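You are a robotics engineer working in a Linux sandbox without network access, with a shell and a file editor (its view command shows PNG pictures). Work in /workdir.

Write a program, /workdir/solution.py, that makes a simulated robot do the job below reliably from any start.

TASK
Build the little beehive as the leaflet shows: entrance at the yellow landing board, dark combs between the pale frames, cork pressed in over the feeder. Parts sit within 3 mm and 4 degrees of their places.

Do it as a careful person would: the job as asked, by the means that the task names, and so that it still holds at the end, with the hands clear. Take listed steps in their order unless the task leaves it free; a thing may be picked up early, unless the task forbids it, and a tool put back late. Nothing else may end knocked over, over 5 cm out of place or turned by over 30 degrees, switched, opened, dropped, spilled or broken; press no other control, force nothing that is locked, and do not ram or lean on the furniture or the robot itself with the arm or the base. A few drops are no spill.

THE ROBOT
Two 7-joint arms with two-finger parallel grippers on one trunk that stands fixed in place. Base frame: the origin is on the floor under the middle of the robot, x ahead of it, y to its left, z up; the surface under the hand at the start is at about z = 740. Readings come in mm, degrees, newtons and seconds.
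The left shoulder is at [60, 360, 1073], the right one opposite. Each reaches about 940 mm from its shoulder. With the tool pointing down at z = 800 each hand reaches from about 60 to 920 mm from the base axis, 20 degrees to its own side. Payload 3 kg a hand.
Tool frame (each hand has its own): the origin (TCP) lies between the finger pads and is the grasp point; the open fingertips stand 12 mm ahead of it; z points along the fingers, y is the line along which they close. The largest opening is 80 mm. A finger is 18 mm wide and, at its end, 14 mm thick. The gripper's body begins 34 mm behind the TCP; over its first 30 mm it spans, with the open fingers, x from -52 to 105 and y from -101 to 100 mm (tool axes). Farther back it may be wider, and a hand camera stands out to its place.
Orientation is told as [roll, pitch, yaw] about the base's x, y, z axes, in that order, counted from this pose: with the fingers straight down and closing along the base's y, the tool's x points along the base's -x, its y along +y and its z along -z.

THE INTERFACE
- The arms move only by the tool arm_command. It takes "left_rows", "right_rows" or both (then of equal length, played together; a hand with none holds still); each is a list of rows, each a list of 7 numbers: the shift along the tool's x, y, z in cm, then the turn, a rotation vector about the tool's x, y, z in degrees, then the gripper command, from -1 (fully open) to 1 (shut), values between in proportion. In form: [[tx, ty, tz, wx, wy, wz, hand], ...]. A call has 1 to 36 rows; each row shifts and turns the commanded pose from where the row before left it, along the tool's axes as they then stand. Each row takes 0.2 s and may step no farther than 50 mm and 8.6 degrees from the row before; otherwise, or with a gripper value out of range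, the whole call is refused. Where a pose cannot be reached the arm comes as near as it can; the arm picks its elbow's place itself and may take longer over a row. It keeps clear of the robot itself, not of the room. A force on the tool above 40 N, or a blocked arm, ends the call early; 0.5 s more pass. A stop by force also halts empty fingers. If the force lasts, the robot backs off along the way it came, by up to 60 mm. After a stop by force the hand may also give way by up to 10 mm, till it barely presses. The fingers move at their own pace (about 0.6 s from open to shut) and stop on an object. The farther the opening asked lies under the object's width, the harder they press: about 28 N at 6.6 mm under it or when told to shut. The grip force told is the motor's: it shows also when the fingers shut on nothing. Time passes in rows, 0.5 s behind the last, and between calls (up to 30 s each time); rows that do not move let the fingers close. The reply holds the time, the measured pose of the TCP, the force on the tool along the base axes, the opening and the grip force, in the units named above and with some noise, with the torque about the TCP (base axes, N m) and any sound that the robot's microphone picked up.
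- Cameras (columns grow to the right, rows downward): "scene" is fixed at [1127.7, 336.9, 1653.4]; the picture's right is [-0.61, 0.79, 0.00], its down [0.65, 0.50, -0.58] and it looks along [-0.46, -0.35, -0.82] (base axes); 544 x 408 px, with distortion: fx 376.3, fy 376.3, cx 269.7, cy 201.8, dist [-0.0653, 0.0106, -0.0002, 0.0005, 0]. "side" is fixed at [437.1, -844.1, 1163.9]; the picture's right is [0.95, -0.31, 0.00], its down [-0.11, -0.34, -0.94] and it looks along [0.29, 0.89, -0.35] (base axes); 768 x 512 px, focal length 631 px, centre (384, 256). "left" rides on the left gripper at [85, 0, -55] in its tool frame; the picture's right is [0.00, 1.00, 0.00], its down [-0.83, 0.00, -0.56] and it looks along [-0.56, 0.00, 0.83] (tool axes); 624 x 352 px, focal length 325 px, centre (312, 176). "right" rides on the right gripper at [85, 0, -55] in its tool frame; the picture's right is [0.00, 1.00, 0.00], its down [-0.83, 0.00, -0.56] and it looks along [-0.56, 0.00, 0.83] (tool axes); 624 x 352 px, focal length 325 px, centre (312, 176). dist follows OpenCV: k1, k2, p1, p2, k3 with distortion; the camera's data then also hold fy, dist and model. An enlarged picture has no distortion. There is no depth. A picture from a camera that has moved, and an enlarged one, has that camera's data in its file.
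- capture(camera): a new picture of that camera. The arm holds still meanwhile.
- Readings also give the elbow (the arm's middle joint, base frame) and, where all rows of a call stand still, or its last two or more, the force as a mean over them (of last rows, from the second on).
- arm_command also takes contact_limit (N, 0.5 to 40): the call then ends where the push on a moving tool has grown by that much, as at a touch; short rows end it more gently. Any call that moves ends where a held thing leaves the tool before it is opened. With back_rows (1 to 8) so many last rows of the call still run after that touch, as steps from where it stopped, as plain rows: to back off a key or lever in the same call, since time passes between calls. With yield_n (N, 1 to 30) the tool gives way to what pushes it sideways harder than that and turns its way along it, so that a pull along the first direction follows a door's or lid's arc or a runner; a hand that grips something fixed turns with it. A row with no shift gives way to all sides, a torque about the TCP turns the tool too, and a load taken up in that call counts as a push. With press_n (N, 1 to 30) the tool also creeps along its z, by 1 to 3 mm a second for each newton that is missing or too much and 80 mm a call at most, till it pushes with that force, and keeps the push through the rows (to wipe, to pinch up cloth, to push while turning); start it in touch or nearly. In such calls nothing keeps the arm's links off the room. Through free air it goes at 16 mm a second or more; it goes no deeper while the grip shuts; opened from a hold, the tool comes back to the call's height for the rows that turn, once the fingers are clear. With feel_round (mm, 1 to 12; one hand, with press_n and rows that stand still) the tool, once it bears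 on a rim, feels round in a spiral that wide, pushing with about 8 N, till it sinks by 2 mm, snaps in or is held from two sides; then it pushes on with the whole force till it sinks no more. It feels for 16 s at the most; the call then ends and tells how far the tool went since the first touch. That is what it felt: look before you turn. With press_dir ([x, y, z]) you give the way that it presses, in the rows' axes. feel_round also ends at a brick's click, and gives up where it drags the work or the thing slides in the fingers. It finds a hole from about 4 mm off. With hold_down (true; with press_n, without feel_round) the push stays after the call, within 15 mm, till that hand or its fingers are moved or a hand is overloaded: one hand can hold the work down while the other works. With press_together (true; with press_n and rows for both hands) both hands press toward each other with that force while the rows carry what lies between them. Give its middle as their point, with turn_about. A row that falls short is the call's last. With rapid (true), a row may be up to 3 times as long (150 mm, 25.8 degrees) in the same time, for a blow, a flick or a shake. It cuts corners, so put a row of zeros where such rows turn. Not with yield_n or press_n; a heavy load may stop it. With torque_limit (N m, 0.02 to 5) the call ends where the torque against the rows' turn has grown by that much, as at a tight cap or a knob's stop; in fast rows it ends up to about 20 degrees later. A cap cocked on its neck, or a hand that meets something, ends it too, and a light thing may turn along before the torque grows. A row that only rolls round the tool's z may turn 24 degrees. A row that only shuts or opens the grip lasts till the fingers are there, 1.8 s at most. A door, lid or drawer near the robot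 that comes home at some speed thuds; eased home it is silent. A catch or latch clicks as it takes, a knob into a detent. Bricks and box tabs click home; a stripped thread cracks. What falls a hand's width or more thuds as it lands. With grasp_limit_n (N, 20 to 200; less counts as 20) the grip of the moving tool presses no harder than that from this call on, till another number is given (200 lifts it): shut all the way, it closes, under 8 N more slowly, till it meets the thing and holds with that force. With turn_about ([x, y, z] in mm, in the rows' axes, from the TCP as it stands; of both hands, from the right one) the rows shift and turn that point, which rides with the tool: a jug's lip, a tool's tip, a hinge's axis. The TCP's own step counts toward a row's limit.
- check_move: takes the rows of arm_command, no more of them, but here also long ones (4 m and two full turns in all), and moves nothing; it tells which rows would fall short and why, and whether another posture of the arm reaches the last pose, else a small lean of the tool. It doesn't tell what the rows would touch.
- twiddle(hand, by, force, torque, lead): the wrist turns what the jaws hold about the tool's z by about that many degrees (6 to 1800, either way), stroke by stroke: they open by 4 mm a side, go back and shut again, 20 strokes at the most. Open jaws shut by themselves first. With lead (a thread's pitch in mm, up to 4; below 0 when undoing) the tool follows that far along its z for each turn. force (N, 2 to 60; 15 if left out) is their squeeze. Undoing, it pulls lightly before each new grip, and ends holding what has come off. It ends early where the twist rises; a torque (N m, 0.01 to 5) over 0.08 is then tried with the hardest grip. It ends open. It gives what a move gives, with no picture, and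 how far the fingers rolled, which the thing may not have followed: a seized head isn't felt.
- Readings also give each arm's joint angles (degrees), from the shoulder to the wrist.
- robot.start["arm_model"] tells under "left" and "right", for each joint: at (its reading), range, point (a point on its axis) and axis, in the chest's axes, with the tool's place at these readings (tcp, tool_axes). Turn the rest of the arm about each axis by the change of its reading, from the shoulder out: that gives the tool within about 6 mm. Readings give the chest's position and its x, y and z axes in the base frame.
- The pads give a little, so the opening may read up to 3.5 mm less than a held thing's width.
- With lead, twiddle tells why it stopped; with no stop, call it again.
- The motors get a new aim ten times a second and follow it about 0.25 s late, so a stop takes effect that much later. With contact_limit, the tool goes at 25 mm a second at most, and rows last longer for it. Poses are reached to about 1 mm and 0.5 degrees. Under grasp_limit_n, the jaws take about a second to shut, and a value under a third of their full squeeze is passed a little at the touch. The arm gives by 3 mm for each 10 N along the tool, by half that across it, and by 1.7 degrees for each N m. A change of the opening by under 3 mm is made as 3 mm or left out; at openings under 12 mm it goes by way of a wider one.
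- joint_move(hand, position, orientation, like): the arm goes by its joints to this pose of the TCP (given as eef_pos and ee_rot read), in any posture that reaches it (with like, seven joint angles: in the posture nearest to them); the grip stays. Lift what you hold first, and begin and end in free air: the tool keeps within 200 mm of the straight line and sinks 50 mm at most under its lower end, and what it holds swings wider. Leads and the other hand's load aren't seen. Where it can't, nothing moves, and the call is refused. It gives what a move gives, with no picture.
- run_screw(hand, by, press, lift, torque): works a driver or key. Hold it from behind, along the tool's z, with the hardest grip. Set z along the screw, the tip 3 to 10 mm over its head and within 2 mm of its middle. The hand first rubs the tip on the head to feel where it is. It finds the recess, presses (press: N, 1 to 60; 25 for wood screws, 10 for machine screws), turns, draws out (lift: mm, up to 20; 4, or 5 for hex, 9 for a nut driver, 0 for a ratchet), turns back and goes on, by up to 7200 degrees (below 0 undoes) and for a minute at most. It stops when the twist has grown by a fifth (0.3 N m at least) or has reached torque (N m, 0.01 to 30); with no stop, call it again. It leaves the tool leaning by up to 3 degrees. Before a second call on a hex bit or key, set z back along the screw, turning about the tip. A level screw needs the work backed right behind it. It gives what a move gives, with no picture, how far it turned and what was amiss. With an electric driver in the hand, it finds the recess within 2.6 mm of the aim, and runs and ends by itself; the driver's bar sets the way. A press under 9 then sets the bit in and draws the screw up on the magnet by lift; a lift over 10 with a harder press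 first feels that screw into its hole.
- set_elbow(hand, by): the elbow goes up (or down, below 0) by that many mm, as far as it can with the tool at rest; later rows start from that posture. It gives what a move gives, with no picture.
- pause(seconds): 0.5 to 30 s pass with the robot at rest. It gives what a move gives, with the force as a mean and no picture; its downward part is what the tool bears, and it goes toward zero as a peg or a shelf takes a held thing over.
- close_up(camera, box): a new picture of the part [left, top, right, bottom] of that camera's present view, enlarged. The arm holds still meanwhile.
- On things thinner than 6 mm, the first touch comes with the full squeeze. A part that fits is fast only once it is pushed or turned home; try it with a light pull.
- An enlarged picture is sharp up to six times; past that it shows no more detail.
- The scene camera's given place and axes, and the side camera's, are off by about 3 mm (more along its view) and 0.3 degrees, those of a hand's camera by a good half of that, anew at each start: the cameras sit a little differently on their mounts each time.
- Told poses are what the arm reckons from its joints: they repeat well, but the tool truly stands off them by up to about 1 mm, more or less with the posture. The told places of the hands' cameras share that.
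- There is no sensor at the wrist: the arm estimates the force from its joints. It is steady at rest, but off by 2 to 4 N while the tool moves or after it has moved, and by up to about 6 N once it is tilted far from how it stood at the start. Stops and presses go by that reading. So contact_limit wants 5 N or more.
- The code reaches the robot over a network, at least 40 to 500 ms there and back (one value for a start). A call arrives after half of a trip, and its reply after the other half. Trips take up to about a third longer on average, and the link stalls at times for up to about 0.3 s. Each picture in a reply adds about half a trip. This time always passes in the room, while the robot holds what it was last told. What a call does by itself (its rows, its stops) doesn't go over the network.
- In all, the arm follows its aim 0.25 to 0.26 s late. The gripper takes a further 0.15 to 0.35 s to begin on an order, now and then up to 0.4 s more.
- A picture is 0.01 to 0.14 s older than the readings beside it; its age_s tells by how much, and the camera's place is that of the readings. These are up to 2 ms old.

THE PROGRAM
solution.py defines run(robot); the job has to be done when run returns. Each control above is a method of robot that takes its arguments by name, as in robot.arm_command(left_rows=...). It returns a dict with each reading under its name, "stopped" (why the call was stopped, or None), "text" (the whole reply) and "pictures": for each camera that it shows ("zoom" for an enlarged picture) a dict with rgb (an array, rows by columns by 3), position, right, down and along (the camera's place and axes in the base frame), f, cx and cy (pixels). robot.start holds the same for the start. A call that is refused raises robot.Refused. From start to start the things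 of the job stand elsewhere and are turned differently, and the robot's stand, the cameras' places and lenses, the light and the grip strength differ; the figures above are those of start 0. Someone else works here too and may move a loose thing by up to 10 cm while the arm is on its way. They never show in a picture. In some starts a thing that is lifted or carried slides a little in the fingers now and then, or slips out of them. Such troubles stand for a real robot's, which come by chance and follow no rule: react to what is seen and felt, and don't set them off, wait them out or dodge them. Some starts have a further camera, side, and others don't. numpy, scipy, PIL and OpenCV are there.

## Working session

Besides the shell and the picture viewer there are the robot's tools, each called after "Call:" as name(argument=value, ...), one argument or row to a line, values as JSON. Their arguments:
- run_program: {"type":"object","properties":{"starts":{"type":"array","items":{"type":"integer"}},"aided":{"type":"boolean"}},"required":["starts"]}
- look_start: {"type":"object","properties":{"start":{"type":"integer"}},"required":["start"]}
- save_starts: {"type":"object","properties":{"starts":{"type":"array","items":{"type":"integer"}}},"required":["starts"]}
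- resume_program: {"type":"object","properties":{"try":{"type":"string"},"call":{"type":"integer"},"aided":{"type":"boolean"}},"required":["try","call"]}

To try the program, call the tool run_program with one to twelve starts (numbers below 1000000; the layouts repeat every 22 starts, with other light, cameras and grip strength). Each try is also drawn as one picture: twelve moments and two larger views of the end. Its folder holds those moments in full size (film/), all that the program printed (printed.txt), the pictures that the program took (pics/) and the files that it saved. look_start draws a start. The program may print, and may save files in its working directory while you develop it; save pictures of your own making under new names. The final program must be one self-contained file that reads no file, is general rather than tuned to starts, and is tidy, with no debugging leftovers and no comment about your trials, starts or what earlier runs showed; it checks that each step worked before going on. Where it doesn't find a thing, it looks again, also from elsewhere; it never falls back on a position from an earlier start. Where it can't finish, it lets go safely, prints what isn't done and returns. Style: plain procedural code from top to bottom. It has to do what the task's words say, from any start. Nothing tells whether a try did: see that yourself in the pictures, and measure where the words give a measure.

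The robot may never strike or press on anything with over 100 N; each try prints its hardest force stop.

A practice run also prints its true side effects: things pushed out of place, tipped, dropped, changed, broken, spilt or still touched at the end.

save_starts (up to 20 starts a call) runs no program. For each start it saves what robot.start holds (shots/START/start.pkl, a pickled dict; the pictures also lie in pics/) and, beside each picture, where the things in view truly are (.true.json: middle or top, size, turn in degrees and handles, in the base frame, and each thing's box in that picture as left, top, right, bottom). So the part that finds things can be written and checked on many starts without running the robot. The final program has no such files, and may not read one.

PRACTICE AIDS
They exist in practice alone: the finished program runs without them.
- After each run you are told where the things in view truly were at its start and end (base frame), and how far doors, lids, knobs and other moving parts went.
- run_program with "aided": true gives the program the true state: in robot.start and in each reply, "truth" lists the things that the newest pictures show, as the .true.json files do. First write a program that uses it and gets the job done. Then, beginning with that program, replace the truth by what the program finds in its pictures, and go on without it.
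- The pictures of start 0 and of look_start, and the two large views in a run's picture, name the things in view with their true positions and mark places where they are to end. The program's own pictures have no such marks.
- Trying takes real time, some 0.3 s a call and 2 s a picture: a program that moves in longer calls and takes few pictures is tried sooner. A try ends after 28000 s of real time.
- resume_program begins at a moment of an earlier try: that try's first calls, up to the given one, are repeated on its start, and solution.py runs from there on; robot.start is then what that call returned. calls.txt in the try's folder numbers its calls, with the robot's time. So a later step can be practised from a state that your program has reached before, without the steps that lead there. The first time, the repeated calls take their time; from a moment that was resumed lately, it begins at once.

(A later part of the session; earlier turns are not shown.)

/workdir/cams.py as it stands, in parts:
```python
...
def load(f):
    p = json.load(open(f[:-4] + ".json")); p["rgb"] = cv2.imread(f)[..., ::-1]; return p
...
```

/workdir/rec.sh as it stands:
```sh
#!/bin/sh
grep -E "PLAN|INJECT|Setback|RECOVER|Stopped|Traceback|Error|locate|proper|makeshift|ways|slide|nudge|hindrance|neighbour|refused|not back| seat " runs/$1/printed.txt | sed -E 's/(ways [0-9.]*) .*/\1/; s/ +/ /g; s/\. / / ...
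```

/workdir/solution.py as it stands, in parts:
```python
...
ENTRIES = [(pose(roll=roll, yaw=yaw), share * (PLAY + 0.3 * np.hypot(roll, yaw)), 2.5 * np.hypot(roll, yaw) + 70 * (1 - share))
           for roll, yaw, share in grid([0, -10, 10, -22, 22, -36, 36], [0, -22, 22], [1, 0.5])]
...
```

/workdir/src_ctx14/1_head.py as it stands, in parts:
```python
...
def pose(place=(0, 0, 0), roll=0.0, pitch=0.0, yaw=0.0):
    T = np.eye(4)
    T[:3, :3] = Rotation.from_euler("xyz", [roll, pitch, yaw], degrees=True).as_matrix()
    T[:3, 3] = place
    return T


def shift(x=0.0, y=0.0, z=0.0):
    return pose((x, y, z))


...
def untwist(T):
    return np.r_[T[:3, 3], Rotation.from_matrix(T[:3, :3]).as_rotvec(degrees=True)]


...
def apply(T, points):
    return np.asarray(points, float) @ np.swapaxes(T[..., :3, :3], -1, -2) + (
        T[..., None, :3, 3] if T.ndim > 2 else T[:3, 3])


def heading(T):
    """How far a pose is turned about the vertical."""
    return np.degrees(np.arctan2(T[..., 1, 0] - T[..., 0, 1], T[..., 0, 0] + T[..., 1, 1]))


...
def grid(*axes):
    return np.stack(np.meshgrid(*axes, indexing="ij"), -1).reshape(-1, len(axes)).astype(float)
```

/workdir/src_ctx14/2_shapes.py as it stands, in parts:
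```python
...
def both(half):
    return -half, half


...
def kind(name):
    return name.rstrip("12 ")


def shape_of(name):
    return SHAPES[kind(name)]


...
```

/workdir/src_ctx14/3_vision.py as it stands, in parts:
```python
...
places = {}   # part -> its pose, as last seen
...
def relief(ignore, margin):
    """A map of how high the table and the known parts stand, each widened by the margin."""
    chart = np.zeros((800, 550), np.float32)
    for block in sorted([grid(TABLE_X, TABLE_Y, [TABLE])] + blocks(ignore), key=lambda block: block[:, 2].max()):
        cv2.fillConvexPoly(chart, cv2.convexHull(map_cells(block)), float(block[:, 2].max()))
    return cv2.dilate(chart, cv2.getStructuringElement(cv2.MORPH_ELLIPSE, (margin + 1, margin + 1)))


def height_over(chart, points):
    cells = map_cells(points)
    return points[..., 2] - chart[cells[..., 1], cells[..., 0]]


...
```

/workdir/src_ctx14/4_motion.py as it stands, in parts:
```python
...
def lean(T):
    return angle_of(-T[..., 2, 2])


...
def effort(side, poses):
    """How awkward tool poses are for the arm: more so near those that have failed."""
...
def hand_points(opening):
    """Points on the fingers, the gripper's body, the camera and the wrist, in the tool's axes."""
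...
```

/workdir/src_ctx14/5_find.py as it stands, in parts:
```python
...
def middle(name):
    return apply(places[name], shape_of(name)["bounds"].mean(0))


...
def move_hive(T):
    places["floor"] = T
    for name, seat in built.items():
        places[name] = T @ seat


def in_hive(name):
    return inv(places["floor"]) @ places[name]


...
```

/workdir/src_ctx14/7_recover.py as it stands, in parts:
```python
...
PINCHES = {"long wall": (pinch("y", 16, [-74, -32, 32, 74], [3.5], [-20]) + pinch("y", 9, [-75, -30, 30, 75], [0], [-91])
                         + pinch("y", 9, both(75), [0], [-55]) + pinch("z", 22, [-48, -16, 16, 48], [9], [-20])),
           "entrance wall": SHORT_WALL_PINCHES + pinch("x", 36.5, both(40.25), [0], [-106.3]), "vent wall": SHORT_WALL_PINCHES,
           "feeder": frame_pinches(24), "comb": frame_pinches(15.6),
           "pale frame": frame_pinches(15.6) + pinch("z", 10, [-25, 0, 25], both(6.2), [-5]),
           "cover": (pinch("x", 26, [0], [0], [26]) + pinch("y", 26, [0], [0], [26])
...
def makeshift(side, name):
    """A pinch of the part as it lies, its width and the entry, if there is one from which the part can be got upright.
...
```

Call:
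run_program(
  starts=[1060,1061,1062,1063,1064,1065,1066,1067,1068,1069,1070,1071],
  aided=true,
)

```text
start 1060: the program ran to its end; ended at 326 s after 90 calls; force stops 0; side effects: none; picture: runs/074_start1060/film.png
truly, at the start (base frame, mm): hive floor middle [856.0, 38.0, 802.0], turned -78.0 degrees; long wall middle [808.0, 306.0, 802.0], turned 96.0 degrees; long wall middle [860.0, 312.0, 802.0], turned 96.0 degrees; entrance wall middle [709.0, 296.0, 802.0], turned -84.0 degrees; vent wall middle [760.0, 301.0, 802.0], turned -84.0 degrees; foundation frame middle [624.0, -359.0, 794.0], turned 2.0 degrees; comb frame middle [617.0, -209.0, 794.0], turned 2.0 degrees; comb frame middle [615.0, -159.0, 794.0], turned 2.0 degrees; foundation frame middle [622.0, -309.0, 794.0], turned 2.0 degrees; frame feeder middle [619.0, -259.0, 794.0], turned 2.0 degrees; inner cover middle [638.0, 12.0, 757.0], turned -96.0 degrees; hive roof middle [853.0, -288.0, 780.0], turned -96.0 degrees; cork middle [632.0, 223.0, 752.0], turned -94.0 degrees; slotted stand middle [619.0, -259.0, 754.0], turned 2.0 degrees
truly, at the end (base frame, mm): hive floor middle [669.0, 27.0, 802.0], turned -100.0 degrees; long wall middle [600.0, -106.0, 847.0], turned 51.0 degrees; long wall middle [860.0, 312.0, 802.0], turned 96.0 degrees; entrance wall middle [709.0, 296.0, 802.0], turned -84.0 degrees; vent wall middle [760.0, 301.0, 802.0], turned -84.0 degrees; foundation frame middle [624.0, -359.0, 794.0], turned 2.0 degrees; comb frame middle [617.0, -209.0, 794.0], turned 2.0 degrees; comb frame middle [615.0, -161.0, 795.0], turned 3.0 degrees; foundation frame middle [622.0, -309.0, 794.0], turned 2.0 degrees; frame feeder middle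 [619.0, -259.0, 794.0], turned 2.0 degrees; inner cover middle [759.0, 558.0, 757.0], turned -90.0 degrees; hive roof middle [853.0, -288.0, 780.0], turned -96.0 degrees; cork middle [632.0, 223.0, 752.0], turned -94.0 degrees; slotted stand middle [619.0, -259.0, 754.0], turned 2.0 degrees
ft 61.33 [-75.    0.  -55.    0.  -82.5 180. ] [0. 0. 0. 0. 0. 0.] 16.00 0.00 None
WAYS False True

start 1061: the program ran to its end; ended at 275 s after 81 calls; force stops 0; side effects: none; picture: runs/074_start1061/film.png
truly, at the start (base frame, mm): hive floor middle [850.0, 54.0, 802.0], turned -89.0 degrees; long wall middle [693.0, 292.0, 802.0], turned 89.0 degrees; long wall middle [745.0, 291.0, 802.0], turned 89.0 degrees; entrance wall middle [593.0, 294.0, 802.0], turned -91.0 degrees; vent wall middle [645.0, 293.0, 802.0], turned -91.0 degrees; foundation frame middle [620.0, -424.0, 794.0], turned 0.0 degrees; comb frame middle [620.0, -274.0, 794.0], turned 0.0 degrees; comb frame middle [620.0, -224.0, 794.0], turned 0.0 degrees; foundation frame middle [620.0, -374.0, 794.0], turned 0.0 degrees; frame feeder middle [620.0, -324.0, 794.0], turned 0.0 degrees; inner cover middle [658.0, -9.0, 757.0], turned -87.0 degrees; hive roof middle [827.0, -288.0, 780.0], turned -85.0 degrees; cork middle [633.0, 195.0, 752.0], turned -72.0 degrees; slotted stand middle [671.0, 293.0, 754.0], turned -91.0 degrees; slotted stand middle [620.0, -324.0, 754.0], turned 0.0 degrees
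truly, at the end (base frame, mm): hive floor middle [670.0, 9.0, 802.0], turned -100.0 degrees; long wall middle [630.0, 141.0, 810.0], turned -13.0 degrees; long wall middle [745.0, 291.0, 802.0], turned 89.0 degrees; entrance wall middle [593.0, 294.0, 802.0], turned -91.0 degrees; vent wall middle [645.0, 293.0, 802.0], turned -91.0 degrees; foundation frame middle [620.0, -424.0, 794.0], turned 0.0 degrees; comb frame middle [620.0, -274.0, 794.0], turned 0.0 degrees; comb frame middle [620.0, -224.0, 794.0], turned 0.0 degrees; foundation frame middle [620.0, -374.0, 794.0], turned 0.0 degrees; frame feeder middle [620.0, -324.0, 794.0], turned 0.0 degrees; inner cover middle [761.0, 541.0, 757.0], turned -90.0 degrees; hive roof middle [827.0, -288.0, 780.0], turned -85.0 degrees; cork middle [633.0, 195.0, 752.0], turned -72.0 degrees; slotted stand middle [671.0, 293.0, 754.0], turned -91.0 degrees
  180.    0.  180. ] [0. 0. 0. 0. 0. 0.] 16.00 0.00 [605. 528. 825. 180.   0.  90.]
WAYS True True

start 1062: the program ran to its end; ended at 798 s after 389 calls; force stops 0; side effects: none; picture: runs/074_start1062/film.png
truly, at the start (base frame, mm): hive floor middle [872.0, -4.0, 802.0], turned -79.0 degrees; long wall middle [815.0, 264.0, 802.0], turned 120.0 degrees; long wall middle [860.0, 290.0, 802.0], turned 120.0 degrees; entrance wall middle [728.0, 214.0, 802.0], turned -60.0 degrees; vent wall middle [773.0, 240.0, 802.0], turned -60.0 degrees; foundation frame middle [639.0, -346.0, 794.0], turned -2.0 degrees; comb frame middle [644.0, -196.0, 794.0], turned -2.0 degrees; comb frame middle [646.0, -146.0, 794.0], turned -2.0 degrees; foundation frame middle [640.0, -296.0, 794.0], turned -2.0 degrees; frame feeder middle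 [642.0, -246.0, 794.0], turned -2.0 degrees; inner cover middle [668.0, 15.0, 757.0], turned -90.0 degrees; hive roof middle [863.0, -289.0, 780.0], turned -94.0 degrees; cork middle [573.0, 167.0, 752.0], turned -115.0 degrees; slotted stand middle [642.0, -246.0, 754.0], turned -2.0 degrees; slotted stand middle [795.0, 253.0, 754.0], turned -60.0 degrees
truly, at the end (base frame, mm): hive floor middle [643.0, 31.0, 802.0], turned -100.0 degrees; long wall middle [578.0, 23.0, 812.0], turned -100.0 degrees; long wall middle [701.0, 2.0, 812.0], turned 80.0 degrees; entrance wall middle [656.0, 106.0, 812.0], turned -10.0 degrees; vent wall middle [623.0, -83.0, 812.0], turned -10.0 degrees; foundation frame middle [634.0, -19.0, 812.0], turned -10.0 degrees; comb frame middle [645.0, 44.0, 812.0], turned -10.0 degrees; comb frame middle [640.0, 12.0, 812.0], turned -10.0 degrees; foundation frame middle [650.0, 76.0, 812.0], turned 170.0 degrees; frame feeder middle [629.0, -51.0, 812.0], turned -10.0 degrees; inner cover middle [641.0, 12.0, 876.0], turned -100.0 degrees; hive roof middle [640.0, 12.0, 893.0], turned -100.0 degrees; cork middle [630.0, -51.0, 873.0], turned -121.0 degrees
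    -0.1    0. ] err [ 0.6  0.1  0.   0.  -0.1  0. ] F [-1.1  1.3 -0.9] w 27.7 
The hive is built.

start 1063: the program ran to its end; ended at 241 s after 75 calls; force stops 0; side effects: none; picture: runs/074_start1063/film.png
truly, at the start (base frame, mm): hive floor middle [878.0, 16.0, 802.0], turned -96.0 degrees; long wall middle [781.0, 331.0, 802.0], turned 126.0 degrees; long wall middle [823.0, 362.0, 802.0], turned 126.0 degrees; entrance wall middle [700.0, 272.0, 802.0], turned -54.0 degrees; vent wall middle [742.0, 303.0, 802.0], turned -54.0 degrees; foundation frame middle [608.0, -413.0, 794.0], turned -3.0 degrees; comb frame middle [615.0, -263.0, 794.0], turned -3.0 degrees; comb frame middle [618.0, -213.0, 794.0], turned -3.0 degrees; foundation frame middle [610.0, -363.0, 794.0], turned -3.0 degrees; frame feeder middle [613.0, -313.0, 794.0], turned -3.0 degrees; inner cover middle [696.0, 5.0, 757.0], turned -90.0 degrees; hive roof middle [841.0, -308.0, 780.0], turned -106.0 degrees; cork middle [612.0, 175.0, 752.0], turned -101.0 degrees; slotted stand middle [613.0, -313.0, 754.0], turned -3.0 degrees; slotted stand middle [763.0, 318.0, 754.0], turned -54.0 degrees
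truly, at the end (base frame, mm): hive floor middle [669.0, -2.0, 802.0], turned -100.0 degrees; long wall middle [675.0, 28.0, 766.0], turned -99.0 degrees; long wall middle [823.0, 362.0, 802.0], turned 126.0 degrees; entrance wall middle [700.0, 272.0, 802.0], turned -54.0 degrees; vent wall middle [742.0, 303.0, 802.0], turned -54.0 degrees; foundation frame middle [608.0, -413.0, 794.0], turned -3.0 degrees; comb frame middle [615.0, -263.0, 794.0], turned -3.0 degrees; comb frame middle [618.0, -213.0, 794.0], turned -3.0 degrees; foundation frame middle [610.0, -363.0, 794.0], turned -3.0 degrees; frame feeder middle [613.0, -313.0, 794.0], turned -3.0 degrees; inner cover middle [760.0, 599.0, 757.0], turned 0.0 degrees; hive roof middle [841.0, -308.0, 780.0], turned -106.0 degrees; cork middle [612.0, 175.0, 752.0], turned -101.0 degrees; slotted stand middle [613.0, -313.0, 754.0], turned -3.0 degrees
    3.5 -20.  180.    0.  180. ] [0. 0. 0. 0. 0. 0.] 16.00 0.00
#75 makeshift 300
WAYS False False

start 1064: the program ran to its end; ended at 299 s after 87 calls; force stops 0; side effects: none; picture: runs/074_start1064/film.png
truly, at the start (base frame, mm): hive floor middle [852.0, -2.0, 802.0], turned -107.0 degrees; long wall middle [810.0, 332.0, 802.0], turned 119.0 degrees; long wall middle [856.0, 358.0, 802.0], turned 119.0 degrees; entrance wall middle [723.0, 283.0, 802.0], turned -61.0 degrees; vent wall middle [768.0, 309.0, 802.0], turned -61.0 degrees; foundation frame middle [621.0, -425.0, 794.0], turned -2.0 degrees; comb frame middle [626.0, -275.0, 794.0], turned -2.0 degrees; comb frame middle [627.0, -225.0, 794.0], turned -2.0 degrees; foundation frame middle [623.0, -375.0, 794.0], turned -2.0 degrees; frame feeder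 middle [624.0, -325.0, 794.0], turned -2.0 degrees; inner cover middle [637.0, 26.0, 757.0], turned -91.0 degrees; hive roof middle [844.0, -294.0, 780.0], turned -88.0 degrees; cork middle [591.0, 227.0, 752.0], turned -106.0 degrees; slotted stand middle [624.0, -325.0, 754.0], turned -2.0 degrees; slotted stand middle [791.0, 321.0, 754.0], turned -61.0 degrees
truly, at the end (base frame, mm): hive floor middle [670.0, 28.0, 802.0], turned -100.0 degrees; long wall middle [621.0, 43.0, 812.0], turned -112.0 degrees; long wall middle [856.0, 358.0, 802.0], turned 119.0 degrees; entrance wall middle [723.0, 283.0, 802.0], turned -61.0 degrees; vent wall middle [768.0, 309.0, 802.0], turned -61.0 degrees; foundation frame middle [621.0, -425.0, 794.0], turned -2.0 degrees; comb frame middle [626.0, -275.0, 794.0], turned -2.0 degrees; comb frame middle [627.0, -225.0, 794.0], turned -2.0 degrees; foundation frame middle [623.0, -375.0, 794.0], turned -2.0 degrees; frame feeder middle [624.0, -325.0, 794.0], turned -2.0 degrees; inner cover middle [699.0, 580.0, 757.0], turned -90.0 degrees; hive roof middle [844.0, -294.0, 780.0], turned -88.0 degrees; cork middle [591.0, 227.0, 752.0], turned -106.0 degrees; slotted stand middle [791.0, 321.0, 754.0], turned -61.0 degrees
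  180.    0.  180. ] [0. 0. 0. 0. 0. 0.] 16.00 0.00 [805. 528. 825. 180.   0.  90.]
WAYS True True

start 1065: the program ran to its end; ended at 536 s after 137 calls; force stops 0; side effects: hive side on the floor; picture: runs/074_start1065/film.png
truly, at the start (base frame, mm): hive floor middle [857.0, -12.0, 802.0], turned -88.0 degrees; long wall middle [768.0, 295.0, 802.0], turned 90.0 degrees; long wall middle [820.0, 294.0, 802.0], turned 90.0 degrees; entrance wall middle [668.0, 296.0, 802.0], turned -90.0 degrees; vent wall middle [720.0, 295.0, 802.0], turned -90.0 degrees; foundation frame middle [622.0, -418.0, 794.0], turned -4.0 degrees; comb frame middle [631.0, -268.0, 794.0], turned -4.0 degrees; comb frame middle [635.0, -218.0, 794.0], turned -4.0 degrees; foundation frame middle [625.0, -368.0, 794.0], turned -4.0 degrees; frame feeder middle [628.0, -318.0, 794.0], turned -4.0 degrees; inner cover middle [645.0, -41.0, 757.0], turned -85.0 degrees; hive roof middle [821.0, -302.0, 780.0], turned -92.0 degrees; cork middle [603.0, 128.0, 752.0], turned -111.0 degrees; slotted stand middle [746.0, 295.0, 754.0], turned -90.0 degrees; slotted stand middle [628.0, -318.0, 754.0], turned -4.0 degrees
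truly, at the end (base frame, mm): hive floor middle [671.0, -12.0, 802.0], turned -100.0 degrees; long wall middle [344.0, 26.0, 8.0], turned -17.0 degrees; long wall middle [820.0, 294.0, 802.0], turned 90.0 degrees; entrance wall middle [668.0, 296.0, 802.0], turned -90.0 degrees; vent wall middle [720.0, 295.0, 802.0], turned -90.0 degrees; foundation frame middle [622.0, -418.0, 794.0], turned -4.0 degrees; comb frame middle [631.0, -268.0, 794.0], turned -4.0 degrees; comb frame middle [635.0, -218.0, 794.0], turned -4.0 degrees; foundation frame middle [625.0, -368.0, 794.0], turned -4.0 degrees; frame feeder middle [628.0, -318.0, 794.0], turned -4.0 degrees; inner cover middle [760.0, 560.0, 757.0], turned -90.0 degrees; hive roof middle [821.0, -302.0, 780.0], turned -92.0 degrees; cork middle [612.0, 197.0, 753.0], turned 104.0 degrees
2, entrance wall, vent wall, feeder, comb 1, comb 2, pale frame 1, pale frame 2, cover, cork, roof

start 1066: the program ran to its end; ended at 317 s after 109 calls; force stops 0; side effects: none; picture: runs/074_start1066/film.png
truly, at the start (base frame, mm): hive floor middle [848.0, 17.0, 802.0], turned -99.0 degrees; long wall middle [803.0, 276.0, 802.0], turned 92.0 degrees; long wall middle [855.0, 278.0, 802.0], turned 92.0 degrees; entrance wall middle [703.0, 272.0, 802.0], turned -88.0 degrees; vent wall middle [755.0, 274.0, 802.0], turned -88.0 degrees; foundation frame middle [630.0, -407.0, 794.0], turned 3.0 degrees; comb frame middle [622.0, -257.0, 794.0], turned 3.0 degrees; comb frame middle [620.0, -207.0, 794.0], turned 3.0 degrees; foundation frame middle [627.0, -357.0, 794.0], turned 3.0 degrees; frame feeder middle [625.0, -307.0, 794.0], turned 3.0 degrees; inner cover middle [631.0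, -29.0, 757.0], turned -90.0 degrees; hive roof middle [840.0, -326.0, 780.0], turned -95.0 degrees; cork middle [610.0, 164.0, 752.0], turned -70.0 degrees; slotted stand middle [781.0, 275.0, 754.0], turned -88.0 degrees; slotted stand middle [625.0, -307.0, 754.0], turned 3.0 degrees
truly, at the end (base frame, mm): hive floor middle [668.0, -2.0, 802.0], turned -100.0 degrees; long wall middle [603.0, -10.0, 812.0], turned -100.0 degrees; long wall middle [668.0, -27.0, 821.0], turned 153.0 degrees; entrance wall middle [703.0, 272.0, 802.0], turned -88.0 degrees; vent wall middle [755.0, 274.0, 802.0], turned -88.0 degrees; foundation frame middle [630.0, -407.0, 794.0], turned 3.0 degrees; comb frame middle [622.0, -257.0, 794.0], turned 3.0 degrees; comb frame middle [620.0, -207.0, 794.0], turned 3.0 degrees; foundation frame middle [627.0, -357.0, 794.0], turned 3.0 degrees; frame feeder middle [625.0, -307.0, 794.0], turned 3.0 degrees; inner cover middle [761.0, 539.0, 757.0], turned -90.0 degrees; hive roof middle [840.0, -326.0, 780.0], turned -95.0 degrees; cork middle [610.0, 164.0, 752.0], turned -70.0 degrees; slotted stand middle [625.0, -307.0, 754.0], turned 3.0 degrees
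.7   0.  -88.7 180.   75.  180. ] [  0.   0.   0. -22.   0. -22.] 25.33 77.78 None
WAYS False True

start 1067: the program ran to its end; ended at 279 s after 84 calls; force stops 0; side effects: none; picture: runs/074_start1067/film.png
truly, at the start (base frame, mm): hive floor middle [876.0, -15.0, 802.0], turned -84.0 degrees; long wall middle [794.0, 270.0, 802.0], turned 78.0 degrees; long wall middle [845.0, 259.0, 802.0], turned 78.0 degrees; entrance wall middle [695.0, 290.0, 802.0], turned -102.0 degrees; vent wall middle [746.0, 280.0, 802.0], turned -102.0 degrees; foundation frame middle [620.0, -439.0, 794.0], turned -7.0 degrees; comb frame middle [639.0, -291.0, 794.0], turned -7.0 degrees; comb frame middle [645.0, -241.0, 794.0], turned -7.0 degrees; foundation frame middle [626.0, -390.0, 794.0], turned -7.0 degrees; frame feeder middle [632.0, -340.0, 794.0], turned -7.0 degrees; inner cover middle [644.0, 9.0, 757.0], turned -93.0 degrees; hive roof middle [838.0, -332.0, 780.0], turned -90.0 degrees; cork middle [628.0, 254.0, 752.0], turned -81.0 degrees; slotted stand middle [632.0, -340.0, 754.0], turned -7.0 degrees; slotted stand middle [772.0, 275.0, 754.0], turned -102.0 degrees
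truly, at the end (base frame, mm): hive floor middle [669.0, 29.0, 802.0], turned -100.0 degrees; long wall middle [893.0, -76.0, 746.0], turned 131.0 degrees; long wall middle [845.0, 259.0, 802.0], turned 78.0 degrees; entrance wall middle [696.0, 290.0, 802.0], turned -102.0 degrees; vent wall middle [746.0, 280.0, 802.0], turned -102.0 degrees; foundation frame middle [620.0, -439.0, 794.0], turned -7.0 degrees; comb frame middle [639.0, -291.0, 794.0], turned -7.0 degrees; comb frame middle [645.0, -241.0, 794.0], turned -7.0 degrees; foundation frame middle [626.0, -390.0, 794.0], turned -7.0 degrees; frame feeder middle [632.0, -340.0, 794.0], turned -7.0 degrees; inner cover middle [760.0, 542.0, 757.0], turned -90.0 degrees; hive roof middle [838.0, -333.0, 780.0], turned -90.0 degrees; cork middle [628.0, 254.0, 752.0], turned -81.0 degrees; slotted stand middle [632.0, -340.0, 754.0], turned -7.0 degrees; leaflet middle [1122.0, -61.0, 873.0], turned -84.0 degrees
    3.5 -20.  180.    0.  180. ] [0. 0. 0. 0. 0. 0.] 16.00 0.00
#84 makeshift 300
WAYS False False

start 1068: the program ran to its end; ended at 565 s after 137 calls; force stops 0; side effects: hive side on the floor; picture: runs/074_start1068/film.png
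truly, at the start (base frame, mm): hive floor middle [858.0, -7.0, 802.0], turned -92.0 degrees; long wall middle [754.0, 282.0, 802.0], turned 93.0 degrees; long wall middle [806.0, 286.0, 802.0], turned 93.0 degrees; entrance wall middle [653.0, 276.0, 802.0], turned -87.0 degrees; vent wall middle [705.0, 279.0, 802.0], turned -87.0 degrees; foundation frame middle [612.0, -356.0, 794.0], turned -5.0 degrees; comb frame middle [623.0, -206.0, 794.0], turned -5.0 degrees; comb frame middle [627.0, -156.0, 794.0], turned -5.0 degrees; foundation frame middle [616.0, -306.0, 794.0], turned -5.0 degrees; frame feeder middle [620.0, -256.0, 794.0], turned -5.0 degrees; inner cover middle [657.0, -6.0, 757.0], turned -90.0 degrees; hive roof middle [831.0, -289.0, 780.0], turned -84.0 degrees; cork middle [594.0, 198.0, 752.0], turned -85.0 degrees; slotted stand middle [620.0, -256.0, 754.0], turned -5.0 degrees; slotted stand middle [731.0, 281.0, 754.0], turned -87.0 degrees
truly, at the end (base frame, mm): hive floor middle [671.0, 28.0, 802.0], turned -100.0 degrees; long wall middle [-218.0, 388.0, 52.0], turned 166.0 degrees; long wall middle [806.0, 286.0, 802.0], turned 93.0 degrees; entrance wall middle [653.0, 276.0, 802.0], turned -87.0 degrees; vent wall middle [705.0, 279.0, 802.0], turned -87.0 degrees; foundation frame middle [612.0, -356.0, 794.0], turned -5.0 degrees; comb frame middle [623.0, -206.0, 794.0], turned -5.0 degrees; comb frame middle [627.0, -156.0, 794.0], turned -5.0 degrees; foundation frame middle [616.0, -306.0, 794.0], turned -5.0 degrees; frame feeder middle [620.0, -256.0, 794.0], turned -5.0 degrees; inner cover middle [762.0, 540.0, 757.0], turned -90.0 degrees; hive roof middle [831.0, -289.0, 780.0], turned -84.0 degrees; cork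 middle [594.0, 198.0, 752.0], turned -85.0 degrees
2, entrance wall, vent wall, feeder, comb 1, comb 2, pale frame 1, pale frame 2, cover, cork, roof

start 1069: the program ran to its end; ended at 673 s after 268 calls; force stops 0; side effects: none; picture: runs/074_start1069/film.png
truly, at the start (base frame, mm): hive floor middle [873.0, 29.0, 802.0], turned -110.0 degrees; long wall middle [773.0, 300.0, 802.0], turned 97.0 degrees; long wall middle [825.0, 306.0, 802.0], turned 97.0 degrees; entrance wall middle [673.0, 288.0, 802.0], turned -83.0 degrees; vent wall middle [725.0, 294.0, 802.0], turned -83.0 degrees; foundation frame middle [622.0, -398.0, 794.0], turned 2.0 degrees; comb frame middle [617.0, -249.0, 794.0], turned 2.0 degrees; comb frame middle [616.0, -199.0, 794.0], turned 2.0 degrees; foundation frame middle [621.0, -349.0, 794.0], turned 2.0 degrees; frame feeder middle [619.0, -299.0, 794.0], turned 2.0 degrees; inner cover middle [652.0, 47.0, 757.0], turned -93.0 degrees; hive roof middle [831.0, -307.0, 780.0], turned -102.0 degrees; cork middle [579.0, 205.0, 752.0], turned -102.0 degrees; slotted stand middle [751.0, 297.0, 754.0], turned -83.0 degrees; slotted stand middle [619.0, -299.0, 754.0], turned 2.0 degrees
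truly, at the end (base frame, mm): hive floor middle [672.0, 27.0, 802.0], turned -100.0 degrees; long wall middle [608.0, 20.0, 812.0], turned -100.0 degrees; long wall middle [730.0, -2.0, 812.0], turned 80.0 degrees; entrance wall middle [685.0, 103.0, 812.0], turned -10.0 degrees; vent wall middle [652.0, -87.0, 812.0], turned -10.0 degrees; foundation frame middle [622.0, -399.0, 794.0], turned 2.0 degrees; comb frame middle [669.0, 9.0, 812.0], turned -10.0 degrees; comb frame middle [675.0, 40.0, 812.0], turned -10.0 degrees; foundation frame middle [638.0, -348.0, 794.0], turned 2.0 degrees; frame feeder middle [658.0, -55.0, 812.0], turned -10.0 degrees; inner cover middle [760.0, 560.0, 757.0], turned -90.0 degrees; hive roof middle [831.0, -307.0, 780.0], turned -102.0 degrees; cork middle [579.0, 205.0, 752.0], turned -102.0 degrees; slotted stand middle [619.0, -299.0, 754.0], turned 2.0 degrees
80.   0.   0.] [0. 0. 0. 0. 0. 0.] 16.00 0.00 [ 680. -570.  821. -180.    0.  -90.]
WAYS True True

start 1070: the program ran to its end; ended at 304 s after 101 calls; force stops 0; side effects: none; picture: runs/074_start1070/film.png
truly, at the start (base frame, mm): hive floor middle [831.0, 35.0, 802.0], turned -86.0 degrees; long wall middle [786.0, 274.0, 802.0], turned 88.0 degrees; long wall middle [838.0, 272.0, 802.0], turned 88.0 degrees; entrance wall middle [686.0, 278.0, 802.0], turned -92.0 degrees; vent wall middle [738.0, 276.0, 802.0], turned -92.0 degrees; foundation frame middle [636.0, -357.0, 794.0], turned 5.0 degrees; comb frame middle [622.0, -208.0, 794.0], turned 5.0 degrees; comb frame middle [617.0, -158.0, 794.0], turned 5.0 degrees; foundation frame middle [631.0, -308.0, 794.0], turned 5.0 degrees; frame feeder middle [627.0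, -258.0, 794.0], turned 5.0 degrees; inner cover middle [636.0, 31.0, 757.0], turned -88.0 degrees; hive roof middle [844.0, -245.0, 780.0], turned -89.0 degrees; cork middle [563.0, 195.0, 752.0], turned -90.0 degrees; slotted stand middle [627.0, -258.0, 754.0], turned 5.0 degrees; slotted stand middle [764.0, 275.0, 754.0], turned -92.0 degrees
truly, at the end (base frame, mm): hive floor middle [649.0, 39.0, 802.0], turned -100.0 degrees; long wall middle [584.0, 30.0, 812.0], turned -100.0 degrees; long wall middle [754.0, 24.0, 808.0], turned 89.0 degrees; entrance wall middle [686.0, 278.0, 802.0], turned -92.0 degrees; vent wall middle [738.0, 276.0, 802.0], turned -92.0 degrees; foundation frame middle [636.0, -357.0, 794.0], turned 5.0 degrees; comb frame middle [622.0, -208.0, 794.0], turned 5.0 degrees; comb frame middle [617.0, -158.0, 794.0], turned 5.0 degrees; foundation frame middle [631.0, -308.0, 794.0], turned 5.0 degrees; frame feeder middle [627.0, -258.0, 794.0], turned 5.0 degrees; inner cover middle [760.0, 539.0, 757.0], turned -90.0 degrees; hive roof middle [844.0, -245.0, 780.0], turned -89.0 degrees; cork middle [563.0, 195.0, 752.0], turned -90.0 degrees; slotted stand middle [627.0, -258.0, 754.0], turned 5.0 degrees
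ft 97.36 [ 78.    0.  -90.6 180.  -82.5 180. ] [0. 0. 0. 0. 0. 0.] 16.00 0.00 None
WAYS False True

start 1071: the program ran to its end; ended at 856 s after 386 calls; force stops 0; side effects: none; picture: runs/074_start1071/film.png
truly, at the start (base frame, mm): hive floor middle [835.0, 33.0, 802.0], turned -97.0 degrees; long wall middle [810.0, 290.0, 802.0], turned 105.0 degrees; long wall middle [860.0, 303.0, 802.0], turned 105.0 degrees; entrance wall middle [713.0, 263.0, 802.0], turned -75.0 degrees; vent wall middle [763.0, 277.0, 802.0], turned -75.0 degrees; foundation frame middle [639.0, -435.0, 794.0], turned -2.0 degrees; comb frame middle [645.0, -285.0, 794.0], turned -2.0 degrees; comb frame middle [647.0, -235.0, 794.0], turned -2.0 degrees; foundation frame middle [641.0, -385.0, 794.0], turned -2.0 degrees; frame feeder middle [643.0, -335.0, 794.0], turned -2.0 degrees; inner cover middle [642.0, 48.0, 757.0], turned -87.0 degrees; hive roof middle [859.0, -260.0, 780.0], turned -87.0 degrees; cork middle [614.0, 207.0, 752.0], turned -93.0 degrees; slotted stand middle [643.0, -335.0, 754.0], turned -2.0 degrees; slotted stand middle [788.0, 284.0, 754.0], turned -75.0 degrees
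truly, at the end (base frame, mm): hive floor middle [673.0, 27.0, 802.0], turned -100.0 degrees; long wall middle [609.0, 19.0, 812.0], turned -100.0 degrees; long wall middle [732.0, -2.0, 812.0], turned 80.0 degrees; entrance wall middle [687.0, 103.0, 812.0], turned -10.0 degrees; vent wall middle [654.0, -86.0, 812.0], turned -10.0 degrees; foundation frame middle [665.0, -23.0, 812.0], turned -10.0 degrees; comb frame middle [671.0, 9.0, 812.0], turned -10.0 degrees; comb frame middle [676.0, 40.0, 812.0], turned -10.0 degrees; foundation frame middle [681.0, 72.0, 812.0], turned -9.0 degrees; frame feeder middle [659.0, -55.0, 812.0], turned -10.0 degrees; inner cover middle [671.0, 9.0, 876.0], turned -100.0 degrees; hive roof middle [670.0, 9.0, 893.0], turned -100.0 degrees; cork middle [659.0, -54.0, 873.0], turned -110.0 degrees
1    0.1    0.2] err [ 0.6  0.   1.3  0.1  0.1 -0.2] F [ 0.  -0.5 -0.1] w 27.8 
The hive is built.
```

```bash
cd /workdir; for s in 1060 1061 1062 1063 1064 1065 1066 1067 1068 1069 1070 1071; do echo "== $s"; grep -h -E "PLAN|LIES|WAYS|RECOVER|Setback" runs/074_start$s/printed.txt | sed -E 's/np.float64//g' | cut -c1-170; done
```

```text
== 1060
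PLAN {'built': 0, 'within': 8.344112694359504} {'long wall 2': 26} 31
Setback: the long wall 2 slipped out of the fingers
#73 RECOVER long wall 2
LIES long wall 2 in hive [124. -44. 107.] axes [[-0.18, 0.1, -0.98], [0.06, 0.99, 0.09], [0.98, -0.04, -0.19]]
WAYS False True
== 1061
PLAN {'built': 0, 'within': 144.5778980393829} {'long wall 2': 14} 30
Setback: the long wall 2 slipped out of the fingers
#67 RECOVER long wall 2
LIES long wall 2 in hive [-142.  -62.   69.] axes [[0.06, 0.97, 0.22], [-1.0, 0.06, 0.01], [-0.0, -0.22, 0.98]]
WAYS True True
== 1062
PLAN {'built': 0, 'within': 151.70044406646718} {'long wall 1': 11} 24
Setback: the left arm did not get where it was sent
== 1063
PLAN {'built': 0, 'within': 64.12475890523942} {'long wall 1': 15} 23
Setback: the long wall 1 slipped out of the fingers
#67 RECOVER long wall 1
LIES long wall 1 in hive [-49.   1.  25.] axes [[1.0, 0.01, 0.0], [0.0, 0.11, -0.99], [-0.01, 0.99, 0.11]]
WAYS False False
== 1064
PLAN {'built': 0, 'within': 26.80664982614232} {'long wall 1': 18} 24
Setback: the long wall 1 slipped out of the fingers
#73 RECOVER long wall 1
LIES long wall 1 in hive [-25. -51.  73.] axes [[0.98, -0.21, 0.0], [0.21, 0.98, 0.0], [-0.0, -0.0, 1.0]]
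WAYS True True
== 1065
PLAN {'built': 0, 'within': 134.59755495294425} {'long wall 1': 16} 30
Setback: the long wall 1 slipped out of the fingers
#67 RECOVER long wall 1
== 1066
PLAN {'built': 1, 'within': 32.007266305388924} {'long wall 1': 9} 14
Setback: the long wall 1 slipped out of the fingers
#101 RECOVER long wall 1
LIES long wall 1 in hive [ 6.  4. 81.] axes [[0.21, 0.7, -0.68], [-0.18, -0.65, -0.73], [-0.96, 0.28, -0.01]]
WAYS False True
== 1067
PLAN {'built': 0, 'within': 95.57774967327423} {'long wall 2': 17} 29
Setback: the long wall 2 slipped out of the fingers
#67 RECOVER long wall 2
LIES long wall 2 in hive [ 47. 239.   6.] axes [[-0.63, -0.77, -0.01], [0.09, -0.06, -0.99], [0.77, -0.63, 0.11]]
WAYS False False
== 1068
PLAN {'built': 0, 'within': 122.63610599943162} {'long wall 2': 16} 31
Setback: the long wall 2 slipped out of the fingers
#73 RECOVER long wall 2
== 1069
PLAN {'built': 0, 'within': 6.022918014353883} {'long wall 2': 26} 31
Setback: the left arm did not get where it was sent
Setback: the pale frame 1 slipped out of the fingers
#260 RECOVER pale frame 1
LIES pale frame 1 in hive [357.  30.  54.] axes [[0.21, -0.98, -0.0], [0.98, 0.21, 0.0], [-0.0, -0.0, 1.0]]
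WAYS True True
== 1070
PLAN {'built': 1, 'within': 20.10200577194467} {'long wall 2': 8} 13
Setback: the long wall 2 slipped out of the fingers
#93 RECOVER long wall 2
LIES long wall 2 in hive [-22. 105.  68.] axes [[-0.78, -0.11, 0.62], [-0.54, -0.39, -0.75], [0.33, -0.91, 0.25]]
WAYS False True
== 1071
PLAN {'built': 0, 'within': 61.990622557005416} {'long wall 1': 23} 32
Setback: the left arm did not get where it was sent
```

```bash
cd /workdir && cat > tin.py <<'EOF'
import pickle, sys, time, numpy as np, solution as S
np.set_printoptions(suppress=True, precision=1, linewidth=160)
sn = pickle.load(open("runs/074_start1063/snaps.pkl", "rb"))
name, T, merit, snap = [x for (tag, c), x in sn.items() if tag == "locate"][-1]
for k in ("places", "built", "waited", "hands", "astray"):
    getattr(S, k).update(snap[k])
S.trace = lambda *a: None
inhive = S.in_hive(name)
print(S.places["floor"][:3, 3], S.heading(S.places["floor"]), S.middle("cork"), S.places["wall stand"][:3, 3])
for hx, hy, yaw in ((666, -21, -100), (615, -21, -90), (615, 20, -90), (630, 0, -70), (640, 0, -55)):
    for out in (0, 25, 45, 65):
        S.move_hive(S.pose((hx, hy, 740), yaw=yaw))
        S.places[name] = S.places["floor"] @ S.shift(-out) @ inhive
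        t = time.time()
        way = S.makeshift("left", name)
        print(hx, hy, yaw, out, "leg x", S.apply(S.places["floor"], S.grid(S.both(107), S.both(77), [0]))[:, 0].min().round(),
              None if not way else (way[0][:3, 3], S.untwist(way[2][0])[3:], S.lean(S.places[name] @ way[0] @ way[2][0]).round(), way[3] is None), round(time.time() - t))
EOF
python3 tin.py
```

```text
[666.7 -21.8 740.1] -100.00440289681507 [612.8 174.2 752. ] [764.4 316.7 740. ]
666 -21 -100 0 leg x 572.0 None 6
666 -21 -100 25 leg x 572.0 None 7
666 -21 -100 45 leg x 572.0 None 7
666 -21 -100 65 leg x 572.0 None 7
615 -21 -90 0 leg x 538.0 None 7
615 -21 -90 25 leg x 538.0 None 6
615 -21 -90 45 leg x 538.0 None 8
615 -21 -90 65 leg x 538.0 None 7
615 20 -90 0 leg x 538.0 None 7
615 20 -90 25 leg x 538.0 None 6
615 20 -90 45 leg x 538.0 None 7
615 20 -90 65 leg x 538.0 None 7
630 0 -70 0 leg x 521.0 None 10
630 0 -70 25 leg x 521.0 None 11
630 0 -70 45 leg x 521.0 (array([-75.,   0., -91.]), array([0., 0., 0.]), np.float64(96.0), True) 2
630 0 -70 65 leg x 521.0 (array([-75.,   0., -91.]), array([0., 0., 0.]), np.float64(96.0), True) 3
640 0 -55 0 leg x 516.0 None 10
640 0 -55 25 leg x 516.0 (array([-77.3,   0. , -99.7]), array([-9.9, -1.9, 21.9]), np.float64(87.0), True) 5
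640 0 -55 45 leg x 516.0 (array([-75.,   0., -91.]), array([0., 0., 0.]), np.float64(96.0), True) 2
640 0 -55 65 leg x 516.0 (array([-75.,   0., -91.]), array([0., 0., 0.]), np.float64(96.0), True) 3
```

```bash
cd /workdir && cat > tin.py <<'EOF'
import pickle, sys, time, numpy as np, solution as S
from solution import *
np.set_printoptions(suppress=True, precision=1, linewidth=160)
sn = pickle.load(open("runs/074_start1063/snaps.pkl", "rb"))
name, T, merit, snap = [x for (tag, c), x in sn.items() if tag == "locate"][-1]
for k in ("places", "built", "waited", "hands", "astray"):
    getattr(S, k).update(snap[k])
S.trace = lambda *a: None
inhive = S.in_hive(name)
print(untwist(inhive), apply(inhive, grid(both(88.5), [-4.5, 4.5], [0, -105])))

def hook(roll, pitch, play):
    turn = pose(roll=roll) @ pose(pitch=pitch)
    up, half = np.sign(roll), (9 + play) / 2
    lift = 6 - (up * apply(turn, grid(both(9), [up * half], [12]))[:, 1]).min()
    depth = (half - 1.5 - (4.5 + lift) * np.cos(np.radians(roll))) / np.sin(np.radians(abs(roll)))
    return pose(pitch=-pitch) @ shift(0, up * lift, depth - 5) @ turn, play, 2.5 * abs(roll) + abs(pitch)

S.ENTRIES[:] = [hook(sign * roll, pitch, play) for roll, play in ((48, 18), (58, 28)) for pitch in (0, -22.5, 22.5) for sign in (1, -1)]
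for e in S.ENTRIES: print(e[0][:3, 3], e[1:])
for out in (0, 10, 25, 45):
    S.places[name] = S.places["floor"] @ S.shift(-out) @ inhive
    t = time.time()
    way = S.makeshift("left", name)
    print(out, None if not way else (way[0][:3, 3], S.untwist(way[2][0]), S.lean(S.places[name] @ way[0] @ way[2][0]).round(), way[3] is None), round(time.time() - t))
EOF
python3 tin.py
```

```text
[-49.8  52.7  34.8 -83.6  -0.6   0.4] [[-138.3   51.2   39.1]
 [-137.1  -53.2   27.5]
 [-138.3   52.2   30.1]
 [-137.1  -52.2   18.5]
 [  38.7   53.2   39.4]
 [  39.9  -51.2   27.8]
 [  38.7   54.2   30.5]
 [  39.9  -50.2   18.9]]
[0.  5.9 1.8] (18, 120.0)
[ 0.  -5.9  1.8] (18, 120.0)
[0.  7.8 0.1] (18, 142.5)
[ 0.  -7.8  0.1] (18, 142.5)
[-0.   7.8  0.1] (18, 142.5)
[-0.  -7.8  0.1] (18, 142.5)
[0.  6.4 8.3] (28, 145.0)
[ 0.  -6.4  8.3] (28, 145.0)
[2.6 8.5 6.4] (28, 167.5)
[ 2.6 -8.5  6.4] (28, 167.5)
[-2.6  8.5  6.4] (28, 167.5)
[-2.6 -8.5  6.4] (28, 167.5)
0 None 3
10 None 3
25 None 3
45 None 3
```

```bash
cd /workdir && cat >> tin.py <<'EOF'
print("why")
ways = np.array([pose(pitch=pitch) @ pose(yaw=yaw) @ shift(z=-back) for pitch, yaw, back in grid(np.arange(0, 360, 7.5), (0, 180), (0, 3, 6, 9))])
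for out in (0, 25):
  S.places[name] = S.places["floor"] @ S.shift(-out) @ inhive
  for entry in S.ENTRIES[::2]:
    tot = np.zeros(7, int); best = np.inf
    for place, width in PINCHES[kind(name)]:
        grasps = place @ ways
        askew, play, price = entry
        tools, points, chart = places[name] @ grasps @ askew, hand_points(width + play), relief([name], 2)
        sound = np.flatnonzero(lean(tools) < 100); n = [len(sound)]
        around = apply(grasps[sound] @ askew, np.r_[points, points - (0, 0, 15)])
        sound = sound[np.all([(around @ planes[:, :3].T - planes[:, 3]).max(2).min(1) > 1 for planes in shape_of(name)["solids"]], axis=0)]
        n.append(len(sound))
        for ground, back in ((chart, 0), (chart, 20), (chart, 40), (relief([], 2), 60)):
            sound = sound[height_over(ground, apply(tools[sound], points - (0, 0, back))).min(1) > 1]
            n.append(len(sound))
        c = price + effort("left", tools[sound]); n.append(np.isfinite(c).sum()); best = min(best, c.min(initial=np.inf))
        tot += n
    print(out, entry[1:], tot, best)
EOF
python3 tin.py | tail -13
```

```text
why
0 (18, 120.0) [2848   26    0    0    0    0    0] inf
0 (18, 142.5) [2800   49    0    0    0    0    0] inf
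0 (18, 142.5) [2800   51    0    0    0    0    0] inf
0 (28, 145.0) [2880   20    0    0    0    0    0] inf
0 (28, 167.5) [2848   44    0    0    0    0    0] inf
0 (28, 167.5) [2832   48    0    0    0    0    0] inf
25 (18, 120.0) [2848   26    0    0    0    0    0] inf
25 (18, 142.5) [2800   49    0    0    0    0    0] inf
25 (18, 142.5) [2800   51    0    0    0    0    0] inf
25 (28, 145.0) [2880   20    0    0    0    0    0] inf
25 (28, 167.5) [2848   44    0    0    0    0    0] inf
25 (28, 167.5) [2832   48    0    0    0    0    0] inf
```

```bash
cd /workdir && sed -i 's/((48, 18), (58, 28))/((48, 18), (58, 28), (67, 40))/; s/S.ENTRIES\[::2\]/S.ENTRIES[12::2]/' tin.py && python3 tin.py | tail -17
```

```text
[ 0.   7.5 14.9] (40, 167.5)
[ 0.  -7.5 14.9] (40, 167.5)
[ 5.3  9.8 12.9] (40, 190.0)
[ 5.3 -9.8 12.9] (40, 190.0)
[-5.3  9.8 12.9] (40, 190.0)
[-5.3 -9.8 12.9] (40, 190.0)
0 None 4
10 None 4
25 None 3
45 None 3
why
0 (40, 167.5) [2944   74    0    0    0    0    0] inf
0 (40, 190.0) [2848   62    0    0    0    0    0] inf
0 (40, 190.0) [2848   75    0    0    0    0    0] inf
25 (40, 167.5) [2944   74    0    0    0    0    0] inf
25 (40, 190.0) [2848   62    1    0    0    0    0] inf
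25 (40, 190.0) [2848   75    0    0    0    0    0] inf
```

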